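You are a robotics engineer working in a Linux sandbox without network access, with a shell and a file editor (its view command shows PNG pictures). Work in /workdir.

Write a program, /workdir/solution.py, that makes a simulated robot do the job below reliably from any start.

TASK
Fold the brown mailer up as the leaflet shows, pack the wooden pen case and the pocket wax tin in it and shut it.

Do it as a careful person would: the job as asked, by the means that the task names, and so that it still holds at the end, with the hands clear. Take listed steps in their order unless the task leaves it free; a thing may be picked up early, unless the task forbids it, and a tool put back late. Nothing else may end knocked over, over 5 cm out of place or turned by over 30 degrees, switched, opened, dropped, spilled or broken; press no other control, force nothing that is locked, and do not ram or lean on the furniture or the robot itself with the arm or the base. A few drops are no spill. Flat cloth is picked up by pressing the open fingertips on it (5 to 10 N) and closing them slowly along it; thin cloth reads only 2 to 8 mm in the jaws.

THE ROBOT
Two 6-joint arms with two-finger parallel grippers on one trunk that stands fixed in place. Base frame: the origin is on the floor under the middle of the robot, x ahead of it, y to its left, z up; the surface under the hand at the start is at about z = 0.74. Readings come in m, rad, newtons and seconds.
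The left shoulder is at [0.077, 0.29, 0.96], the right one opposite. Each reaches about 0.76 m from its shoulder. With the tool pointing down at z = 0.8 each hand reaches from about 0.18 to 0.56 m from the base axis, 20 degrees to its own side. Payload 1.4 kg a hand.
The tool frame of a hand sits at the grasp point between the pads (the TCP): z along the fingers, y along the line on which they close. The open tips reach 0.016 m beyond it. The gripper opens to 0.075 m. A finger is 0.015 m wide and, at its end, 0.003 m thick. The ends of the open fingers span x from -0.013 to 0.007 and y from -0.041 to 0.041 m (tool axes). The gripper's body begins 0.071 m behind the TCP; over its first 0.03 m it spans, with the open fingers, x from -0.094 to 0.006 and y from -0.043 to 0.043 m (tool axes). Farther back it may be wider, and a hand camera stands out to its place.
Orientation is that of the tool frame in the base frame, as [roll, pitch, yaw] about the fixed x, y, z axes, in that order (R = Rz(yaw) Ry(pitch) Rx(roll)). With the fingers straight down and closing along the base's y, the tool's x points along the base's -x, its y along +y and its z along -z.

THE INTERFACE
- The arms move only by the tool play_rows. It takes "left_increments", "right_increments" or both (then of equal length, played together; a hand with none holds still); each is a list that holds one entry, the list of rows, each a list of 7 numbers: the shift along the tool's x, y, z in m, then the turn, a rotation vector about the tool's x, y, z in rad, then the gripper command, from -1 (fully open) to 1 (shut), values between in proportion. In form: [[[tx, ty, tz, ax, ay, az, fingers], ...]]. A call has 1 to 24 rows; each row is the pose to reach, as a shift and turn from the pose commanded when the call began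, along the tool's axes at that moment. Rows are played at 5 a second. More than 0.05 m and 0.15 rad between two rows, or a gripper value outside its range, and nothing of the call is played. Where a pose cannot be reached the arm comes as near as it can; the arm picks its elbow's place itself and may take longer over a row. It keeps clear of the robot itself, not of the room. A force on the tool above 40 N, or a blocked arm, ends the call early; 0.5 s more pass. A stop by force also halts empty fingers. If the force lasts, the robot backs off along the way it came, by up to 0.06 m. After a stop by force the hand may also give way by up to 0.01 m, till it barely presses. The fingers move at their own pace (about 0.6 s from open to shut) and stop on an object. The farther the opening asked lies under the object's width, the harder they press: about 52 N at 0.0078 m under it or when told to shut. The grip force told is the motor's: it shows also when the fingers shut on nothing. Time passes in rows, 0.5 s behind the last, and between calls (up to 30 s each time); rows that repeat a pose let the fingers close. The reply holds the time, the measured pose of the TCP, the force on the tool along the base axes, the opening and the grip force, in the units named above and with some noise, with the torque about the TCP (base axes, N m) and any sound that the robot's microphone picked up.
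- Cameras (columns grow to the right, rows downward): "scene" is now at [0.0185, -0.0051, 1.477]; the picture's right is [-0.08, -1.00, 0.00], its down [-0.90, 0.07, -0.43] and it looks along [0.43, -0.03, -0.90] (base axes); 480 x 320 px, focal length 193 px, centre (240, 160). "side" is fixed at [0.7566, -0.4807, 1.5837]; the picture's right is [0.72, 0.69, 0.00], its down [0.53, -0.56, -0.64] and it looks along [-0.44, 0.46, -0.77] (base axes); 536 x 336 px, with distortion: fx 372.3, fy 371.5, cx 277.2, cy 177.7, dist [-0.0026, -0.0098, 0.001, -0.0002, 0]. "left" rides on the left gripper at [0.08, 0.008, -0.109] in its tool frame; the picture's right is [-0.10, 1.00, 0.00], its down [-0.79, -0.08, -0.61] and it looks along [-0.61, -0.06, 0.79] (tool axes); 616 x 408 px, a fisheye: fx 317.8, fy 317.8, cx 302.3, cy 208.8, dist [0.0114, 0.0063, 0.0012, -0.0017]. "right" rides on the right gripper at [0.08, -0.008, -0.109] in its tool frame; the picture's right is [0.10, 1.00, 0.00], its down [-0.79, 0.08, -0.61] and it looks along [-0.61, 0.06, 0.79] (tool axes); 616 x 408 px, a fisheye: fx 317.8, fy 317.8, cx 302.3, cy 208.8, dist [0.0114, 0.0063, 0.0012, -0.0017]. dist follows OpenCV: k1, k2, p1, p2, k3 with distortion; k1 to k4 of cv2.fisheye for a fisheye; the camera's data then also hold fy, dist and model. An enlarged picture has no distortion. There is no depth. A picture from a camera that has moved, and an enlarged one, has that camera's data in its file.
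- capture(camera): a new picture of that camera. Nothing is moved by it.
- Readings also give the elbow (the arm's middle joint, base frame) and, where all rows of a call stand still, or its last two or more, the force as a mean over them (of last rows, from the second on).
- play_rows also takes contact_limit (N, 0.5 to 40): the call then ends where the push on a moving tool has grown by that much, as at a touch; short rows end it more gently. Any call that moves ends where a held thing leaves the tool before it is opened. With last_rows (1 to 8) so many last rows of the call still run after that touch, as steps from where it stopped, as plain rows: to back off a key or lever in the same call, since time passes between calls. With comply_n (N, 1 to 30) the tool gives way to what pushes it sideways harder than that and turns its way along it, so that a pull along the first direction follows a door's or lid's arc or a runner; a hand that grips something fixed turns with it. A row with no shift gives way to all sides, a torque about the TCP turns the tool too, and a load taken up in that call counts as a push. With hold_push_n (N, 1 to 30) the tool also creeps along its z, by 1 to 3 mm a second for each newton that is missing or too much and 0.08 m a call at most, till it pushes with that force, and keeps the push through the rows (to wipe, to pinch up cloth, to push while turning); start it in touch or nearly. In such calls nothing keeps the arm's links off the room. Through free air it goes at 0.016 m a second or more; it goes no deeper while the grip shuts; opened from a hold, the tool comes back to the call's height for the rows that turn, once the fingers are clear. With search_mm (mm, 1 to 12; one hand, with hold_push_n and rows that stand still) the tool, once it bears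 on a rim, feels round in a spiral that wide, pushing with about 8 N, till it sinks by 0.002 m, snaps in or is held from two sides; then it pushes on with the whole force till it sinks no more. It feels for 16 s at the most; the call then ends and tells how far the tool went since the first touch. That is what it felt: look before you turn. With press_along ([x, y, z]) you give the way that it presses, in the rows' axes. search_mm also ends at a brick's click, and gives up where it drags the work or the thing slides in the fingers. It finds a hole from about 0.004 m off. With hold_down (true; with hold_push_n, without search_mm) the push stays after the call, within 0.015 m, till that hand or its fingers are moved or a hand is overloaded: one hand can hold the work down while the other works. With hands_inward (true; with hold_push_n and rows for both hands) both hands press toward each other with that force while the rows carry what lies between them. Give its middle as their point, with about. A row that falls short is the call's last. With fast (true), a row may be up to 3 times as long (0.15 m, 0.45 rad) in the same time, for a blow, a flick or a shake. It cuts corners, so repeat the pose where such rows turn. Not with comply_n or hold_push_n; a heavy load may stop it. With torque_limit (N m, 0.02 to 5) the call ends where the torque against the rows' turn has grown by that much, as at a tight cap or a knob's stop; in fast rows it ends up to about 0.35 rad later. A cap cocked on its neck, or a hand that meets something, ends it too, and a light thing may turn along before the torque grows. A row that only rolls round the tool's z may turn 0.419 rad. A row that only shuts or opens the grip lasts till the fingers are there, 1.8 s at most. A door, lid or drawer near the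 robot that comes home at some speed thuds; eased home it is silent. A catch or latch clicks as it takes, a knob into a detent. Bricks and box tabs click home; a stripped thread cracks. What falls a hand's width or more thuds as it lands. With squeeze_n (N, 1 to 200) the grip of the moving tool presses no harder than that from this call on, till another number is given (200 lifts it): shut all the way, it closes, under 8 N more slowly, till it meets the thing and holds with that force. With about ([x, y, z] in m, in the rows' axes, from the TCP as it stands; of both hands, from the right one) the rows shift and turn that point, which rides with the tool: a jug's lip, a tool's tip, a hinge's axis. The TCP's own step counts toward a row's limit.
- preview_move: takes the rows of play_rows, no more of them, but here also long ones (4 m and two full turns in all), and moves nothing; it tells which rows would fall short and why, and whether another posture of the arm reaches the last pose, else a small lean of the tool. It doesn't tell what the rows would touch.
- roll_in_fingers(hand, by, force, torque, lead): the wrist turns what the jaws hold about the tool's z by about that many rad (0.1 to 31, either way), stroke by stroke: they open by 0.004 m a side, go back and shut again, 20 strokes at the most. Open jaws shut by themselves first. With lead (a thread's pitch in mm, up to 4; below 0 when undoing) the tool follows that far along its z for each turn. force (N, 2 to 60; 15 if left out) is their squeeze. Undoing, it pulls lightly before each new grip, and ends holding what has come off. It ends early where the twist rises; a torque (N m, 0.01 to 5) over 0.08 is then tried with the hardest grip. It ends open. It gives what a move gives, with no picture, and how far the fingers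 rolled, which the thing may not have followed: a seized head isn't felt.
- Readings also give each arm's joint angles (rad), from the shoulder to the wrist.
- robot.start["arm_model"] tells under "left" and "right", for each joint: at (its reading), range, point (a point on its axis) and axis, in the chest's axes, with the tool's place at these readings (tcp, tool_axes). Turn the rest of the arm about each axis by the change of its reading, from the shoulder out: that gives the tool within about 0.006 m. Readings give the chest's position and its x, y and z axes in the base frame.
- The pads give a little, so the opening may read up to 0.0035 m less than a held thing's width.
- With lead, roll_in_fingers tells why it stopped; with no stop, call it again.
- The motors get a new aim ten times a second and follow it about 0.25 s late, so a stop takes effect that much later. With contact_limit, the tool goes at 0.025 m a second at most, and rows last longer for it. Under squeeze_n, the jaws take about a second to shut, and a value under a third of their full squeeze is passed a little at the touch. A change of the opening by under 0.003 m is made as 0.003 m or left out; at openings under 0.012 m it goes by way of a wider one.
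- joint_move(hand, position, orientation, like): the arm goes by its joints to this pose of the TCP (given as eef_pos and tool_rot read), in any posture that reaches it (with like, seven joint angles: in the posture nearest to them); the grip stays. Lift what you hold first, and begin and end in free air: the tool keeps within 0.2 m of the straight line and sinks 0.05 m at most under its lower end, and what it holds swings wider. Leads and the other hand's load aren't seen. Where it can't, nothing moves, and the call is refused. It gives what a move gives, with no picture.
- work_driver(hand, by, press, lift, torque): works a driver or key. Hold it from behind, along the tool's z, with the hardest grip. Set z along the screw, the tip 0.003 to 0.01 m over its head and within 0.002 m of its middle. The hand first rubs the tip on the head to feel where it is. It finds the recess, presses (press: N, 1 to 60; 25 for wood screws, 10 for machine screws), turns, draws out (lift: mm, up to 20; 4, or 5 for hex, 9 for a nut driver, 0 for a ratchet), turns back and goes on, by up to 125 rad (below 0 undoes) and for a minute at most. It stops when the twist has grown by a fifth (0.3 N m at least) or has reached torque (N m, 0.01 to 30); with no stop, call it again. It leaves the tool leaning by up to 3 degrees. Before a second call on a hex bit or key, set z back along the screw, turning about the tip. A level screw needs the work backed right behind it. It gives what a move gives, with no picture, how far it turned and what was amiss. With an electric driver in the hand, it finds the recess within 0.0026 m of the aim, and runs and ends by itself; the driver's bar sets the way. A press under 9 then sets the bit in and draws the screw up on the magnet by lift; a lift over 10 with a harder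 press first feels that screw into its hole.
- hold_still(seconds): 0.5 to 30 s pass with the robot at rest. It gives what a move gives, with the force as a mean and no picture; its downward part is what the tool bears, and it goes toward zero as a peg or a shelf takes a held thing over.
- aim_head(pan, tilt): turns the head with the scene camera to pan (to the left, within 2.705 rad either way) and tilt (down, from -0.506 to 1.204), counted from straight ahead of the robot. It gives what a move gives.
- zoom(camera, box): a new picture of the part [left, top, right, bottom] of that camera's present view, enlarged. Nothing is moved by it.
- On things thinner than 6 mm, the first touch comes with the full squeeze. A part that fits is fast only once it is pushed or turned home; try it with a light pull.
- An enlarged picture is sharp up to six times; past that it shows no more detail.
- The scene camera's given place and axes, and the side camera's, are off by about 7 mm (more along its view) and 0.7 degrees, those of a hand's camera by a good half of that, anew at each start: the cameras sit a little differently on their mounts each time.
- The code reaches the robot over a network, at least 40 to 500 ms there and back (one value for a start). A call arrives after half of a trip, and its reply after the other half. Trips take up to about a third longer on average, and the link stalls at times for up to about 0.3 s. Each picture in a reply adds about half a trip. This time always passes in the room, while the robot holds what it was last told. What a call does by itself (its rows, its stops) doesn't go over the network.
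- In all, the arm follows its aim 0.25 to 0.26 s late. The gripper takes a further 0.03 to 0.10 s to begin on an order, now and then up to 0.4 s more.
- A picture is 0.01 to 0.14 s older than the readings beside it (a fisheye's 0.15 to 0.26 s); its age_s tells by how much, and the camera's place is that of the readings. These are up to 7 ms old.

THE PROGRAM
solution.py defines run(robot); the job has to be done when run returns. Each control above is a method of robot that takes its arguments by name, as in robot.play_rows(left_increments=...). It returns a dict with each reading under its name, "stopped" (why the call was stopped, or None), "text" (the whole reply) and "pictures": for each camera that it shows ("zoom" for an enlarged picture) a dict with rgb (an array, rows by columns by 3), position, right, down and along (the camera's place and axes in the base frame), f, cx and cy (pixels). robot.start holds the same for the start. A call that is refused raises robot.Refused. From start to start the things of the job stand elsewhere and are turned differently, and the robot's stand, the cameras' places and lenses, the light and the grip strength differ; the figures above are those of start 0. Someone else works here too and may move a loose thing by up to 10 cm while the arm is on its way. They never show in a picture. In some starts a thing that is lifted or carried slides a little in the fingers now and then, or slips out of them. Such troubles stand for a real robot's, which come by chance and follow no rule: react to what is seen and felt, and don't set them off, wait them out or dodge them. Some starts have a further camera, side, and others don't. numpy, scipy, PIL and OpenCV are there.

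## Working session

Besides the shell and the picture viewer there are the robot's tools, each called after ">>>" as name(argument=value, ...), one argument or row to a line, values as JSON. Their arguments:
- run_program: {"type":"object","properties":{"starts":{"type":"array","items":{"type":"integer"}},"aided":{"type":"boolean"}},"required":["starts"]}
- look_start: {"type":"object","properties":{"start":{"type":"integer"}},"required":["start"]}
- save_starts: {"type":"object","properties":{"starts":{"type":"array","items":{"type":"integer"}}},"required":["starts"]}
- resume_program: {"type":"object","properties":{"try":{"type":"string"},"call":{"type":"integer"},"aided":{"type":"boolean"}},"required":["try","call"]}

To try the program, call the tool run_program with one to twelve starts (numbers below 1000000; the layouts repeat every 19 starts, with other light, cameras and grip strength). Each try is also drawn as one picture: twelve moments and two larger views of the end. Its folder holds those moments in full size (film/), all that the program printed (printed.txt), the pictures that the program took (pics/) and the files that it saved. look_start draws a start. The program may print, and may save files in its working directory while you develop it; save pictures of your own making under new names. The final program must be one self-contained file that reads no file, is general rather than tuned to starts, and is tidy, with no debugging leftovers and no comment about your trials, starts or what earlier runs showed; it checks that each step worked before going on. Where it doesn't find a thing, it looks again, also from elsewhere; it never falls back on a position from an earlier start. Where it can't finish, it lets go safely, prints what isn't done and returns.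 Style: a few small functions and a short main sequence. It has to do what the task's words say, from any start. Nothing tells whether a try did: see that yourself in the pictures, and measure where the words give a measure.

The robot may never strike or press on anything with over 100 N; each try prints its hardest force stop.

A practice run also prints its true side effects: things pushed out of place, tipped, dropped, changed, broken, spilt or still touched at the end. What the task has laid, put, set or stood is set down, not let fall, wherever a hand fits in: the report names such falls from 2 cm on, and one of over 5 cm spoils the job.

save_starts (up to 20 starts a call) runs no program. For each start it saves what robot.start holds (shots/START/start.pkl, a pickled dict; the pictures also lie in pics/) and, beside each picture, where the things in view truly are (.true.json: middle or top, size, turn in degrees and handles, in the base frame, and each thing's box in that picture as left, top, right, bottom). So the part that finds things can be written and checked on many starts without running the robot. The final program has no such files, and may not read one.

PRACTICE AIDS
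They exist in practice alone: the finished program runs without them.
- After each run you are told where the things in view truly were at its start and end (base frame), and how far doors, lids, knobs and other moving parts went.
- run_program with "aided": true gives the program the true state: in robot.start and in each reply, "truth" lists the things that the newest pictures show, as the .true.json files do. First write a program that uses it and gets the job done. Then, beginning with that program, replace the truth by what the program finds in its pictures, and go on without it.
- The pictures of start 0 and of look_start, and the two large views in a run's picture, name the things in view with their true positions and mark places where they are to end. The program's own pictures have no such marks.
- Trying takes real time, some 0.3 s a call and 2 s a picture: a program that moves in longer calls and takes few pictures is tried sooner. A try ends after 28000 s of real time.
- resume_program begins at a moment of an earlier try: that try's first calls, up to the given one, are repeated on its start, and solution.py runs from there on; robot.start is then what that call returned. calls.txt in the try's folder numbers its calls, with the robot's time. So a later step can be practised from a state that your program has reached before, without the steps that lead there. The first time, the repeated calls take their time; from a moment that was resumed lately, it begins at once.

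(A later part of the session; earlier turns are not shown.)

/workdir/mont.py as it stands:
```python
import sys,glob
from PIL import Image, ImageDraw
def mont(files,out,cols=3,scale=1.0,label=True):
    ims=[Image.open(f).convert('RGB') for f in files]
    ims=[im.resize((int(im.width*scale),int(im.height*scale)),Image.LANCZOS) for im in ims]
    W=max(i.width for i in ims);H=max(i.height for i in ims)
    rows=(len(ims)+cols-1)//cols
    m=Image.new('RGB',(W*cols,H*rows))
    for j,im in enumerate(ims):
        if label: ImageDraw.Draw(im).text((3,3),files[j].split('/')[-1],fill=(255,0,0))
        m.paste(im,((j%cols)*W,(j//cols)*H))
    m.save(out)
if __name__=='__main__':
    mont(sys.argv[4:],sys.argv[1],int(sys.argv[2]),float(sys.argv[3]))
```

View /workdir/my/a.png

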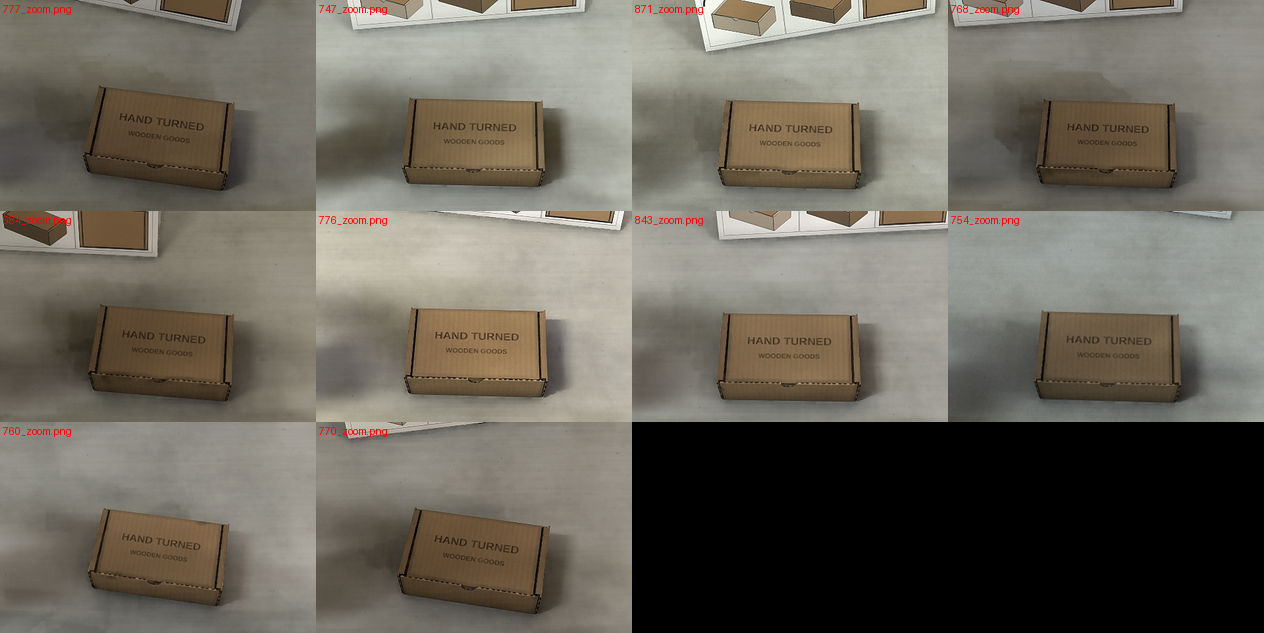

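```bash
cd /workdir && sed -n 1005,1420p solution.py
```

```text
def press_side(rig, arm):
    """Presses a side wall's top down flat; tabs that haven't clicked yet do so now."""
    hold(rig, arm, (96 * arm.u, -4, 64), held(rig, arm, 0, 8, 90), 22)
    if rig.clicks < 2:
        rig.press(arm, 28, arm.point)
    let_up(rig, arm, height=60)
    if rig.clicks < 2:
        rig.go(arm, astride(rig, arm, 110), astride(rig, arm, 70), width=35)
        rig.settle(arm, 2)
        rig.go(arm, astride(rig, arm, 26), pace=15)
        pinch_side(rig, arm)
        seat(rig, arm)
    else:
        rig.latched.add(arm.name)


def finish_side(rig, arm):
    """Does what a side wall needs next."""
    edge = apply(folded(arm.name + ' inner', rig.angles), [228.6 * arm.u, 0, 0])
    flat = edge[2] < 16 and abs(edge[0]) > 200
    (rock if flat else fold_side if rig.angles[arm.name + ' outer'] < 80 else press_side)(rig, arm)


# ---------------------------------------------------------------- seeing how the mailer stands and is folded

def slab(name):
    """A panel's corners on both faces, and the ends and outward normals of its cut edges."""
    corners = np.array(PANELS[name][3], float)
    creases = [(point, axis) for other, (parent, point, axis, _) in PANELS.items()
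               if parent and name in (other, parent)]
    ends, normals = [], []
    for edge in np.stack([corners, np.roll(corners, -1, 0)], 1):
        if all(abs((edge - point) @ axis[::-1]).max() > 2 for point, axis in creases):
            n = np.cross(unit([*(edge[1] - edge[0]), 0]), UP)
            ends += [[*p, 1.5] for p in edge]
            normals.append(n * np.sign(n[:2] @ (edge[0] - corners.mean(0))))
    if name == 'lid':
        ends, normals = [(u * x, y, 0) for x, y in PRINT for u in (-1, 1)], [-UP] * len(PRINT)
    return np.array([(*p, z) for p in corners for z in (0, 3)] + ends), np.reshape(normals, (-1, 3))


PRINT = [(61, 161), (61, 169), (44, 187), (44, 191)]  # half length and Y of the lines of print on the lid's outside
SLABS = {name: slab(name) for name in PANELS}
LIMITS = {'front': (0, 110), 'back': (0, 110), 'lid': (-50, 94), 'tuck': (0, 125), 'ear': (-40, 130),
          'wing': (-20, 130), 'outer': (0, 91), 'inner': (0, 110), 'top': (0, 110)}


def placed(box, angles):
    """Each panel's frame and points in the room."""
    frames = {}
    for name, (parent, *_) in PANELS.items():
        frames[name] = frames[parent] @ hinge(name, angles[name]) if parent else box
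    return frames, {name: apply(T, SLABS[name][0]) for name, T in frames.items()}


def corners(box, angles):
    return np.vstack([P[:len(PANELS[name][3])] for name, P in placed(box, angles)[1].items()])


def sketch(view, box, angles):
    """The mailer as the camera would see it: 1 on card, and more on cut edges, the more they face the camera."""
    image = np.zeros(view.rgb.shape[:2], np.uint8)
    frames, points = placed(box, angles)
    for name in sorted(PANELS, key=lambda name: points[name][:len(PANELS[name][3]), 2].mean()):
        n = 2 * len(PANELS[name][3])
        uv = np.round(view.pixels(points[name]) * 16).astype(np.int32)
        cv2.fillConvexPoly(image, cv2.convexHull(uv[:n]), 1, shift=4)
        facing = SLABS[name][1] @ frames[name][:3, :3].T @ unit(view.T[:3, 3] - points[name][0])
        for a, b, share in zip(uv[n::2].tolist(), uv[n + 1::2].tolist(), facing):
            if share > 0.1:
                cv2.line(image, a, b, int(100 * min(share, 0.7)), shift=4)
    return image


def brownness(view):
    """From 1 for card to -1 for the table. Warm shadows lack the card's red; the dark platform speaks for neither."""
    light = view.rgb.mean(2)
    bright = np.percentile(light, 70)
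    tints = np.log(cv2.GaussianBlur(view.rgb, (0, 0), 0.6) + 20) @ np.float32([[1, 1.02], [0, -0.73], [-1, -0.23]])
    warm, red = np.moveaxis(tints - np.percentile(tints[light > 0.7 * bright], 30, axis=0), 2, 0)
    reddish = cv2.dilate(cv2.blur(red, (3, 3)), np.ones((5, 5))) > 0.1
    brown = np.clip((warm - 0.15) / 0.1, -1, np.where(reddish, 1, -0.5))
    low = np.arange(len(light))[:, None] > view.pixels([175, 0, 890])[1]
    return np.float32(np.where(low & (brown < 0) & (light < 0.55 * bright), 0, brown))


def brown_besides(view, box):
    """Marks what else is brown behind the flat blank, such as the leaflet's drawings."""
    blank = cv2.dilate(sketch(view, box, dict.fromkeys(PANELS, 0)), np.ones((9, 9)))
    brown = cv2.dilate(np.uint8((brownness(view) > -0.3) & (blank == 0)), np.ones((2, 2)))
    brown[int(view.pixels([570, 0, TABLE])[1]):] = 0
    return view, np.float32(brown)


def evidence(view, backdrop):
    """For each pixel, how much it speaks for the mailer, and for a cut edge amid card."""
    card, (first, brown) = brownness(view), backdrop
    scale = view.f / first.f
    brown = cv2.warpAffine(brown, np.c_[np.diag(scale), view.c - scale * first.c], card.shape[::-1])
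    grey = np.log(view.rgb.mean(2) + 15)
    busy = cv2.GaussianBlur(abs(grey - cv2.medianBlur(grey, 5)), (0, 0), 1.1)
    amid = cv2.erode(np.uint8(cv2.blur(card, (3, 3)) > 0.2), np.ones((5, 5)))
    return np.minimum(card, 1 - brown), np.float32(amid * (np.tanh((busy - np.median(busy)) / 0.12) - 0.25) / 14)


def search_place(view, card, box, angles):
    """The pose, however far from this one, in which the mailer's outline covers most card."""
    small = cv2.copyMakeBorder(cv2.pyrDown(card), 60, 60, 60, 60, cv2.BORDER_CONSTANT)
    u, v = np.meshgrid(*[np.arange(-120, 121, 2)] * 2)
    best = (-np.inf,)
    for turn in range(-40, 41, 4):
        shape = cv2.pyrDown(np.float32(sketch(view, box @ slide([0, 0, turn]), angles) > 0))
        score = cv2.matchTemplate(small, shape, cv2.TM_CCORR) - np.hypot(u, v) / 2 - abs(turn)
        best = max(best, (score.max(), turn, u.flat[score.argmax()], v.flat[score.argmax()]))
    uv = view.pixels(apply(box, [[0, 0, 0], [1, 0, 0], [0, 1, 0]]))
    return box @ slide([*np.linalg.solve((uv[1:] - uv[0]).T, best[2:]), best[1]])


def fit_mailer(view, card, cut, box, angles, loose):
    """Searches from this pose and these angles for those that explain the picture best; gives a score with them. Each
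    quantity is varied in turn, both alone and with the others making up for it."""
    def state(x):
        return box @ slide(x[:3] * [1, 1, 0.4]), {**angles, **dict(zip(loose, x[3:]))}

    def rated(x):
        image, change = sketch(view, *state(x)), abs(x - start)[3:].clip(0, 15).sum()
        return np.vdot(np.float32(image > 0), card) + np.vdot(np.float32(image), cut) - change, x

    def seen(x):
        return view.pixels(corners(*state(x))).ravel()

    def scan(way, amounts):
        tried = np.unique(np.clip(best[1] + np.outer(amounts, way), low, high), axis=0)
        return max([best, *map(rated, tried)], key=lambda entry: entry[0])

    low, high = np.transpose([(-200, 200)] * 3 + [LIMITS[name.split()[-1]] for name in loose])
    start = np.clip([0.0, 0, 0] + [angles[name] for name in loose], low, high)
    best, alone = rated(start), np.eye(len(start))
    for step in (2, 1.5, 1, 0.5, 0.5):
        J = np.array([seen(best[1] + way) for way in alone]) - seen(best[1])
        together = np.linalg.inv(J @ J.T + 0.3 * alone)
        for k, way in enumerate([*alone, *together / together.diagonal()[:, None]]):
            wide = step > 1 and 3 <= k < len(start)
            best = scan(way, np.arange(-160, 161, 4) if wide else step * np.array([-9, -6, -3, 3, 6, 9]))
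            best = scan(way, step * np.array([-2, -1, 1, 2]))
    return best[0], *state(best[1])


def track(view, backdrop, box, guesses, loose):
    """How well the mailer's outline is borne out in a head picture (1 at best), with its pose and angles."""
    card, cut = evidence(view, backdrop)
    starts = [(box, angles) for angles in guesses]
    starts += [(far, angles) for angles in guesses for far in [search_place(view, card, box, angles)]
               if gap(far, box)[0] > 6 or gap(far, box)[1] > 3]
    fits = [fit_mailer(view, card, cut, *start, sorted(loose, key=list(PANELS).index)) for start in starts]
    _, box, angles = max(fits, key=lambda fit: fit[0] + 40 * (fit is fits[0]))
    shape = np.uint8(sketch(view, box, angles) > 0)
    inner, outer = (shape != change(shape, np.ones((11, 11))) for change in (cv2.erode, cv2.dilate))
    return (card[inner].sum() - card[outer].sum()) / (abs(card[inner | outer]).sum() + 1), box, angles


# ---------------------------------------------------------------- seeing the pen case and the tin
# An item's frame lies under its middle; the pen case's X runs along it.

TOP = 18
TOPS = {'pen case': np.array([(75, -18), (75, 18), (-75, 18), (-75, -18)]),
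        'tin': 23.5 * np.array([(np.cos(a), np.sin(a)) for a in np.arange(12) * np.pi / 6])}
TINTS = {'pen case': [0, 2, -1], 'tin': [-2, 2, 0]}  # pale wood, green label


def match_item(view, name, frame, reach, cell, turns):
    """The pose near this frame at which the item's top stands out best all round its rim, and how well (1 at best)."""
    rim, out = along_outline(TOPS[name], 2)
    r = int(np.linalg.norm(rim[:, :2], axis=1).max() / cell) + 2
    X, Y = np.meshgrid(*[cell * np.arange(-n - r, n + r + 1) for n in np.int32(np.divide(reach, cell))])
    uv = view.pixels(apply(frame, np.dstack([X, Y, np.full(X.shape, TOP)])))
    tint = cv2.GaussianBlur(np.log(view.sample(uv) + 20) @ np.float32(TINTS[name]), (0, 0), 1.0)
    slope = np.dstack([cv2.Sobel(tint, -1, 1, 0), cv2.Sobel(tint, -1, 0, 1)]) / 8
    slope *= np.float32(view.inside(uv)[..., None] / np.hypot(np.linalg.norm(slope, axis=2, keepdims=True), 0.02))
    best = (-1, 0, 0, 0)
    for turn in turns if name == 'pen case' else [0]:
        shape = np.zeros((2 * r + 1, 2 * r + 1, 2), np.float32)
        u, v, _ = np.int32(np.round(rim @ rot('z', turn).T / cell)).T + r
        np.add.at(shape, (v, u), -(out @ rot('z', turn).T)[:, :2] / len(rim))
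        _, score, _, (u, v) = cv2.minMaxLoc(cv2.matchTemplate(slope, shape, cv2.TM_CCORR))
        best = max(best, (score, X[v + r, u + r], Y[v + r, u + r], turn))
    return frame @ slide(best[1:]), best[0]


def find_item(view, name, frame, reach, turn=90):
    rough = match_item(view, name, frame, reach, 3, np.arange(-turn, turn + 1, 3))[0]
    return match_item(view, name, rough, (6, 6), 1, np.arange(-3, 3.1, 0.5))


# ---------------------------------------------------------------- looking

def head_view(rig, P=None, rim=12):
    """A new head picture: all of it, or enlarged round these points."""
    if P is None:
        view = View(rig.call('capture', camera='scene')['pictures']['scene'])
    else:
        uv, size = rig.scene.pixels(P), np.array(rig.scene.rgb.shape[1::-1])
        low, high = uv.min(0) - rim, uv.max(0) + rim
        half = size / 2 * np.clip(max((high - low) / size), 1 / 6, 0.98)
        middle = np.clip((low + high) / 2, half, size - half)
        box = [int(v) for v in (*(middle - half), *(middle + half))]
        view = View(rig.call('zoom', camera='scene', box=box)['pictures']['zoom'])
    view.T = view.T @ rig.head
    return view


def hand_view(rig, arm):
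    view = View(rig.call('capture', camera=arm.name)['pictures'][arm.name])
    view.T = arm.now() @ inv(arm.read) @ view.T @ arm.mount
    return view


def look_for_blank(rig):
    """Finds the flat blank with the head, which turns elsewhere if it isn't seen straight ahead."""
    for pan, tilt in ((0, 1.1), (0, 0.95), (0.4, 1.1), (-0.4, 1.1)):
        rig.call('aim_head', pan=pan, tilt=tilt)
        rig.call('hold_still', seconds=1)
        rig.scene = head_view(rig)
        box, score = find_blank(rig.scene)
        if score > 0.45:
            return box
    raise Unfinished('finding the mailer')


def start_up(rig):
    """Finds the blank, and uses it as the target on which both hands and the head are calibrated."""
    rest(rig)
    seen = look_for_blank(rig)
    for _ in range(3):
        rig.box = seen
        surveys = [survey(rig, arm) for arm in rig.arms]
        seen = look_for_blank(rig)
        if gap(seen, rig.box)[0] < 6 and min(len(shots) for shots, _ in surveys) > 2:
            break
    else:
        raise Unfinished('measuring the mailer')
    calibrate(rig, surveys)
    rest(rig)
    view = head_view(rig, apply(seen, RIM))
    rig.head = inv(view.T) @ rig.box @ fit_rim(view, inv(seen) @ view.T, (12, 6, 3, 3))[0]
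    rig.scene.T = rig.scene.T @ rig.head
    rig.backdrop = brown_besides(rig.scene, rig.box)


def guesses(rig):
    """The angles that a step should have left, those from before it, and those of a side that has sprung back out."""
    sprung = [{**rig.angles, end + ' outer': 52, end + ' top': 45, end + ' inner': 64}
              for end in SIDE if end + ' outer' in rig.loose and rig.angles[end + ' outer'] > 80]
    changed = any(abs(rig.seen[name] - rig.angles[name]) > 8 for name in PANELS)
    return [rig.angles, *[rig.seen] * changed, *sprung]


def observe(rig, box, tried, loose, rim):
    view = head_view(rig, np.vstack([corners(box, angles) for angles in tried]), rim)
    fit, box, angles = track(view, rig.backdrop, box, tried, loose)
    if rim > 12 or not view.inside(view.pixels(corners(box, angles))).all():
        return track(head_view(rig, corners(box, angles)), rig.backdrop, box, [angles], loose)
    return fit, box, angles


def look(rig):
    """Brings the mailer's pose and angles up to date; looks wider and assumes less while they don't fit."""
    best = observe(rig, rig.box, guesses(rig), rig.loose, 12)
    for turn, loose in ((0, rig.loose), (70, rig.loose), (-70, rig.loose), (0, set(PANELS) - {'floor'})):
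        if best[0] < 0.73:
            wider = observe(rig, rig.box @ slide([0, 0, turn]), guesses(rig), loose, 45)
            best = max(best, wider, key=lambda seen: seen[0])
    if best[0] < 0.6:
        raise Unfinished('finding the mailer again')
    rig.box, rig.seen = best[1:]
    for end in SIDE:
        if rig.seen[end + ' outer'] > 80:
            rig.seen.update({end + ' outer': 90, end + ' top': 90, end + ' inner': 90})
    rig.angles.update(rig.seen)


def sightings(rig, name):
    """Likely poses of an item, with their scores: in the box, on the table, and then as the hands see the table."""
    if rig.latched:
        inside = rig.box @ pose([0, 0, 3])
        yield find_item(head_view(rig, corners(rig.box, rig.angles)), name, inside, (70, 45), 40)
    table = pose([420, 0, TABLE]), (260, 640)
    rough = find_item(head_view(rig), name, *table)[0]
    yield find_item(head_view(rig, apply(rough, [[0, 0, 0]]), 35), name, rough, (24, 24), 15)
    for x, y, spin in ((265, 420, 68), (360, 480, 20), (400, 300, 68)):
        for arm in rig.arms:
            rig.go(arm, pose([x, y * arm.side, 960], rot('z', -spin * arm.side) @ DOWN), pace=42)
            view = hand_view(rig, arm)
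            park(rig, arm)
            yield find_item(view, name, *table)


def look_for(rig, name):
    for item, score in sightings(rig, name):
        if score > 0.68:
            rig.items[name] = item
            return item
    raise Unfinished(f'finding the {name}')


def look_closely(rig, arm, name, item, within):
    """An item's pose as seen from the hand that hovers over it; it has to be within so many mm of the expected one."""
    seen, score = find_item(hand_view(rig, arm), name, item, (120, 120), 39)
    if score < 0.5 or gap(seen, item)[0] > within or gap(seen, item)[1] > 15:
        raise Trouble(f'the {name} is no longer where it was')
    return seen


def look_in_hand(rig, arm, name, grip):
    """The hand's pose in the frame of the item that it holds."""
    check_grip(arm, WIDTH[name], name)
    seen, score = find_item(hand_view(rig, arm), name, arm.now() @ inv(grip), (25, 9), 6)
    return inv(seen) @ arm.now() if score > 0.5 else grip


# ---------------------------------------------------------------- moving the pen case and the tin

WIDTH = {'pen case': 36, 'tin': 51}
LEAN = {'pen case': 30, 'tin': 20}


def grasp(lean):
    """The hand's pose round an item, in the item's frame; it leans toward its camera, on the side of -X."""
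    corner = [np.interp(lean, [-15, 15], [6, -4]), 0, -5 * np.sin(np.radians(abs(lean)))]
    return pose([0, 0, 5], rot('y', -lean) @ DOWN) @ pose(corner)


def turnings(rig, name):
    """The poses in which an item looks just as it lies."""
    return [rig.items[name] @ slide([0, 0, a]) for a in range(0, 360, 15 if name == 'tin' else 180)]


def plan_move(rig, name, goals, leans):
    """The arm, its grasp and the item's first and last pose that keep best clear of joint limits and the platform."""
    def room(arm, T):
        camera, body, bulge = apply(T, [[100, 0, -125], [-44, 0, -150], [-94, 0, -75]])[:, 0]
        clearance = min(camera - 175, 610 - camera, body - 240, bulge - 175)
        return min(clearance / 150, margin(arm.side, T), margin(arm.side, raised(T, 60)))

    plans = []
    for arm in rig.arms:
        for k, grip in enumerate(map(grasp, leans)):
            first, last = (max(poses, key=lambda T: room(arm, T @ grip)) for poses in (turnings(rig, name), goals(arm)))
            merit = min(room(arm, first @ grip), room(arm, last @ grip), 0.25) + arm.side * first[1, 3] / 1000 - k / 50
            plans.append((merit, arm, grip, first, last))
    return max(plans, key=lambda plan: plan[0])[1:]


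def pick(rig, arm, name, item, grip):
    rig.go(arm, raised(item @ grip, 130), raised(item @ grip, 55), width=75)
    rig.settle(arm, 2)
    item = look_closely(rig, arm, name, item, 25)
    rig.go(arm, raised(item @ grip, 24), pace=20)
    rig.settle(arm, 2, 1)
    T = look_closely(rig, arm, name, item, 10) @ grip
    rig.go(arm, T, pace=12)
    rig.settle(arm, 2)
    rig.grip(arm, 0, 30)
    check_grip(arm, WIDTH[name], name)
    rig.go(arm, raised(T, 12), pace=8)
    return T


def put_down(rig, arm, name, T):
    rig.go(arm, raised(T, 7), pace=15)
    rig.settle(arm, 2)
    rig.go(arm, T, pace=4)
    rig.go(arm, raised(T, max((arm.now() - T)[2, 3], 0)))
    rig.grip(arm, WIDTH[name] + 12)
    rig.go(arm, raised(T, 30), pace=10)


def in_the_way(rig, name):
    ends = apply(look_for(rig, name), np.outer([-1, 1], [57 * (name == 'pen case'), 0, 0]))
    return abs(ends[:, 1]).min() < 412


def set_aside(rig, name):
    """Moves an item out to its own side of the table, just clear of the top."""
    def goals(arm):
        turns = (0, 45, 90) if name == 'tin' else (0,)
        return [pose([420, 440 * arm.side, TABLE], rot('z', -a * arm.side)) for a in turns]

    arm, grip, item, goal = plan_move(rig, name, goals, (LEAN[name], 0, -15, -30))
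    pick(rig, arm, name, item, grip)
    rig.go(arm, raised(goal @ grip, 14), pace=25)
    check_grip(arm, WIDTH[name], name)
    put_down(rig, arm, name, goal @ grip)
    rig.go(arm, raised(arm.aim, 50))


def in_box(rig, name):
    return apply(inv(rig.box), rig.items[name][:3, 3])


def berth(rig, arm, name):
    """Where this hand leaves an item in the box."""
    if name == 'tin':
        return rig.box @ pose([0, -11, 3], rot('z', 90))
    return rig.box @ pose([4 * arm.u + 1, -3, 3], rot('z', 90 + 90 * arm.u))


def packed(rig, name):
    """Whether an item lies in the box, out of the way of the wings and the tuck."""
    look_for(rig, name)
    x, y, _ = in_box(rig, name)
    return abs(x) < (5.5 if y < 15 else 20) and abs(y) < 42 if name == 'pen case' else abs(x) < 55 and -23 < y < 42
```

```bash
cd /workdir && d=runs/102_start59; ls $d/pics/*left.png $d/pics/*right.png | sort -t/ -k4 -V | tail -14 | xargs -n1 basename | tr '\n' ' '; python3 mont.py my/a.png 4 0.5 $(ls $d/pics/*_left.png | sort -V | tail -7); sed -n 1420,1500p solution.py
```

```text
066_right.png 069_right.png 101_left.png 104_left.png 524_right.png 527_right.png 532_right.png 534_right.png 575_left.png 578_left.png 601_left.png 604_left.png 612_left.png 614_left.png 
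def room_made(rig):
    look_for(rig, 'pen case')
    return in_box(rig, 'pen case')[1] > 28


def carry_in(rig, name):
    """Carries an item round the front of the lid and sets it down in the box; puts it back if that goes wrong."""
    arm, grip, item, goal = plan_move(rig, name, lambda arm: [berth(rig, arm, name)], [LEAN[name]])
    origin = pick(rig, arm, name, item, grip)
    beside = pose(rig.box[:3, :3] @ [260 * arm.u, -25, 0]) @ goal @ grip
    short = pose(rig.box[:3, 1] * -6 * (name == 'tin'))
    rig.go(arm, raised(beside, 15), pace=25)
    T = short @ goal @ look_in_hand(rig, arm, name, grip)
    try:
        rig.go(arm, raised(beside, 75), pose(rig.box[:3, 1] * -15) @ raised(T, 80), raised(T, 75), pace=28)
        T = goal @ look_in_hand(rig, arm, name, grip)
        rig.go(arm, raised(short @ T, 75))
        rig.settle(arm, 2)
        rig.go(arm, raised(short @ T, 9), pace=15)
        put_down(rig, arm, name, T)
    except Trouble:
        if arm.width == 0 and arm.opening > 10:
            above = raised(arm.aim, (T - arm.aim)[2, 3] + 80)
            rig.go(arm, above, raised(beside, 80), raised(beside, 15), raised(origin, 15), pace=25)
            put_down(rig, arm, name, origin)
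        raise
    rig.go(arm, raised(arm.aim, 110))


def shift(rig, arm, name):
    """Takes an item that is in the box and moves it to its place there."""
    goal, grip = berth(rig, arm, name), grasp(LEAN[name])
    T = min(turnings(rig, name), key=lambda item: gap(item, goal)[1]) @ grip
    rig.go(arm, raised(T, 130), raised(T, 35), width=WIDTH[name] + 20)
    rig.settle(arm, 2)
    rig.go(arm, T, pace=12)
    rig.settle(arm, 2)
    rig.grip(arm, 0, 30)
    check_grip(arm, WIDTH[name], name)
    put_down(rig, arm, name, goal @ grip)
    rig.go(arm, raised(arm.aim, 110))


def pack(rig, name):
    if (abs(in_box(rig, name)) < [90, 55, 10]).all():
        shift(rig, rig.right, name)
    else:
        carry_in(rig, name)


def push_back(rig, arm):
    """Opens the jaws between the front wall and the pen case, which slides it against the back wall."""
    x, y, _ = in_box(rig, 'pen case')
    front, R = min(y - 27, -31), held(rig, arm, 15, 5, 90)
    rows = [(rig.at([x, front + width / 2, 11], R), None, width) for width in np.linspace(0, 15 - front, 10)]
    rig.go(arm, raised(rows[0][0], 110), raised(rows[0][0], 25), width=0)
    rig.settle(arm, 2)
    rig.go(arm, rows[0][0], pace=12)
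    rig.play({arm: rows + rows[-1:]})
    rig.settle(arm, 2)
    rig.go(arm, rig.at([x, -10, 16], R), width=20)
    rig.go(arm, raised(arm.aim, 110))


# ---------------------------------------------------------------- the lid

def sideways(arm, lean):
    """A hand's orientation in the flat blank's axes for pinching a flap of the lid: the fingers point toward the
    back wall and lean in from the hand's own end."""
    return rot('z', -arm.u * lean) @ np.array([[arm.u, 0, 0], [0, 0, -1], [0, arm.u, 0]])


def crease_tuck(rig, arm):
    """Pinches the tuck from above and folds it toward the lid."""
    def grip(lid, tuck):
        M = folded('tuck', {**rig.angles, 'lid': lid, 'tuck': tuck})
        return rig.box @ M @ pose([57 * arm.u, 262, 1.5], sideways(arm, 30))

    lid = rig.angles['lid']
    path = [grip(np.interp(a, [40, 85, 122], [max(lid, -22), -26, -50]), a) for a in np.linspace(40, 122, 16)]
```

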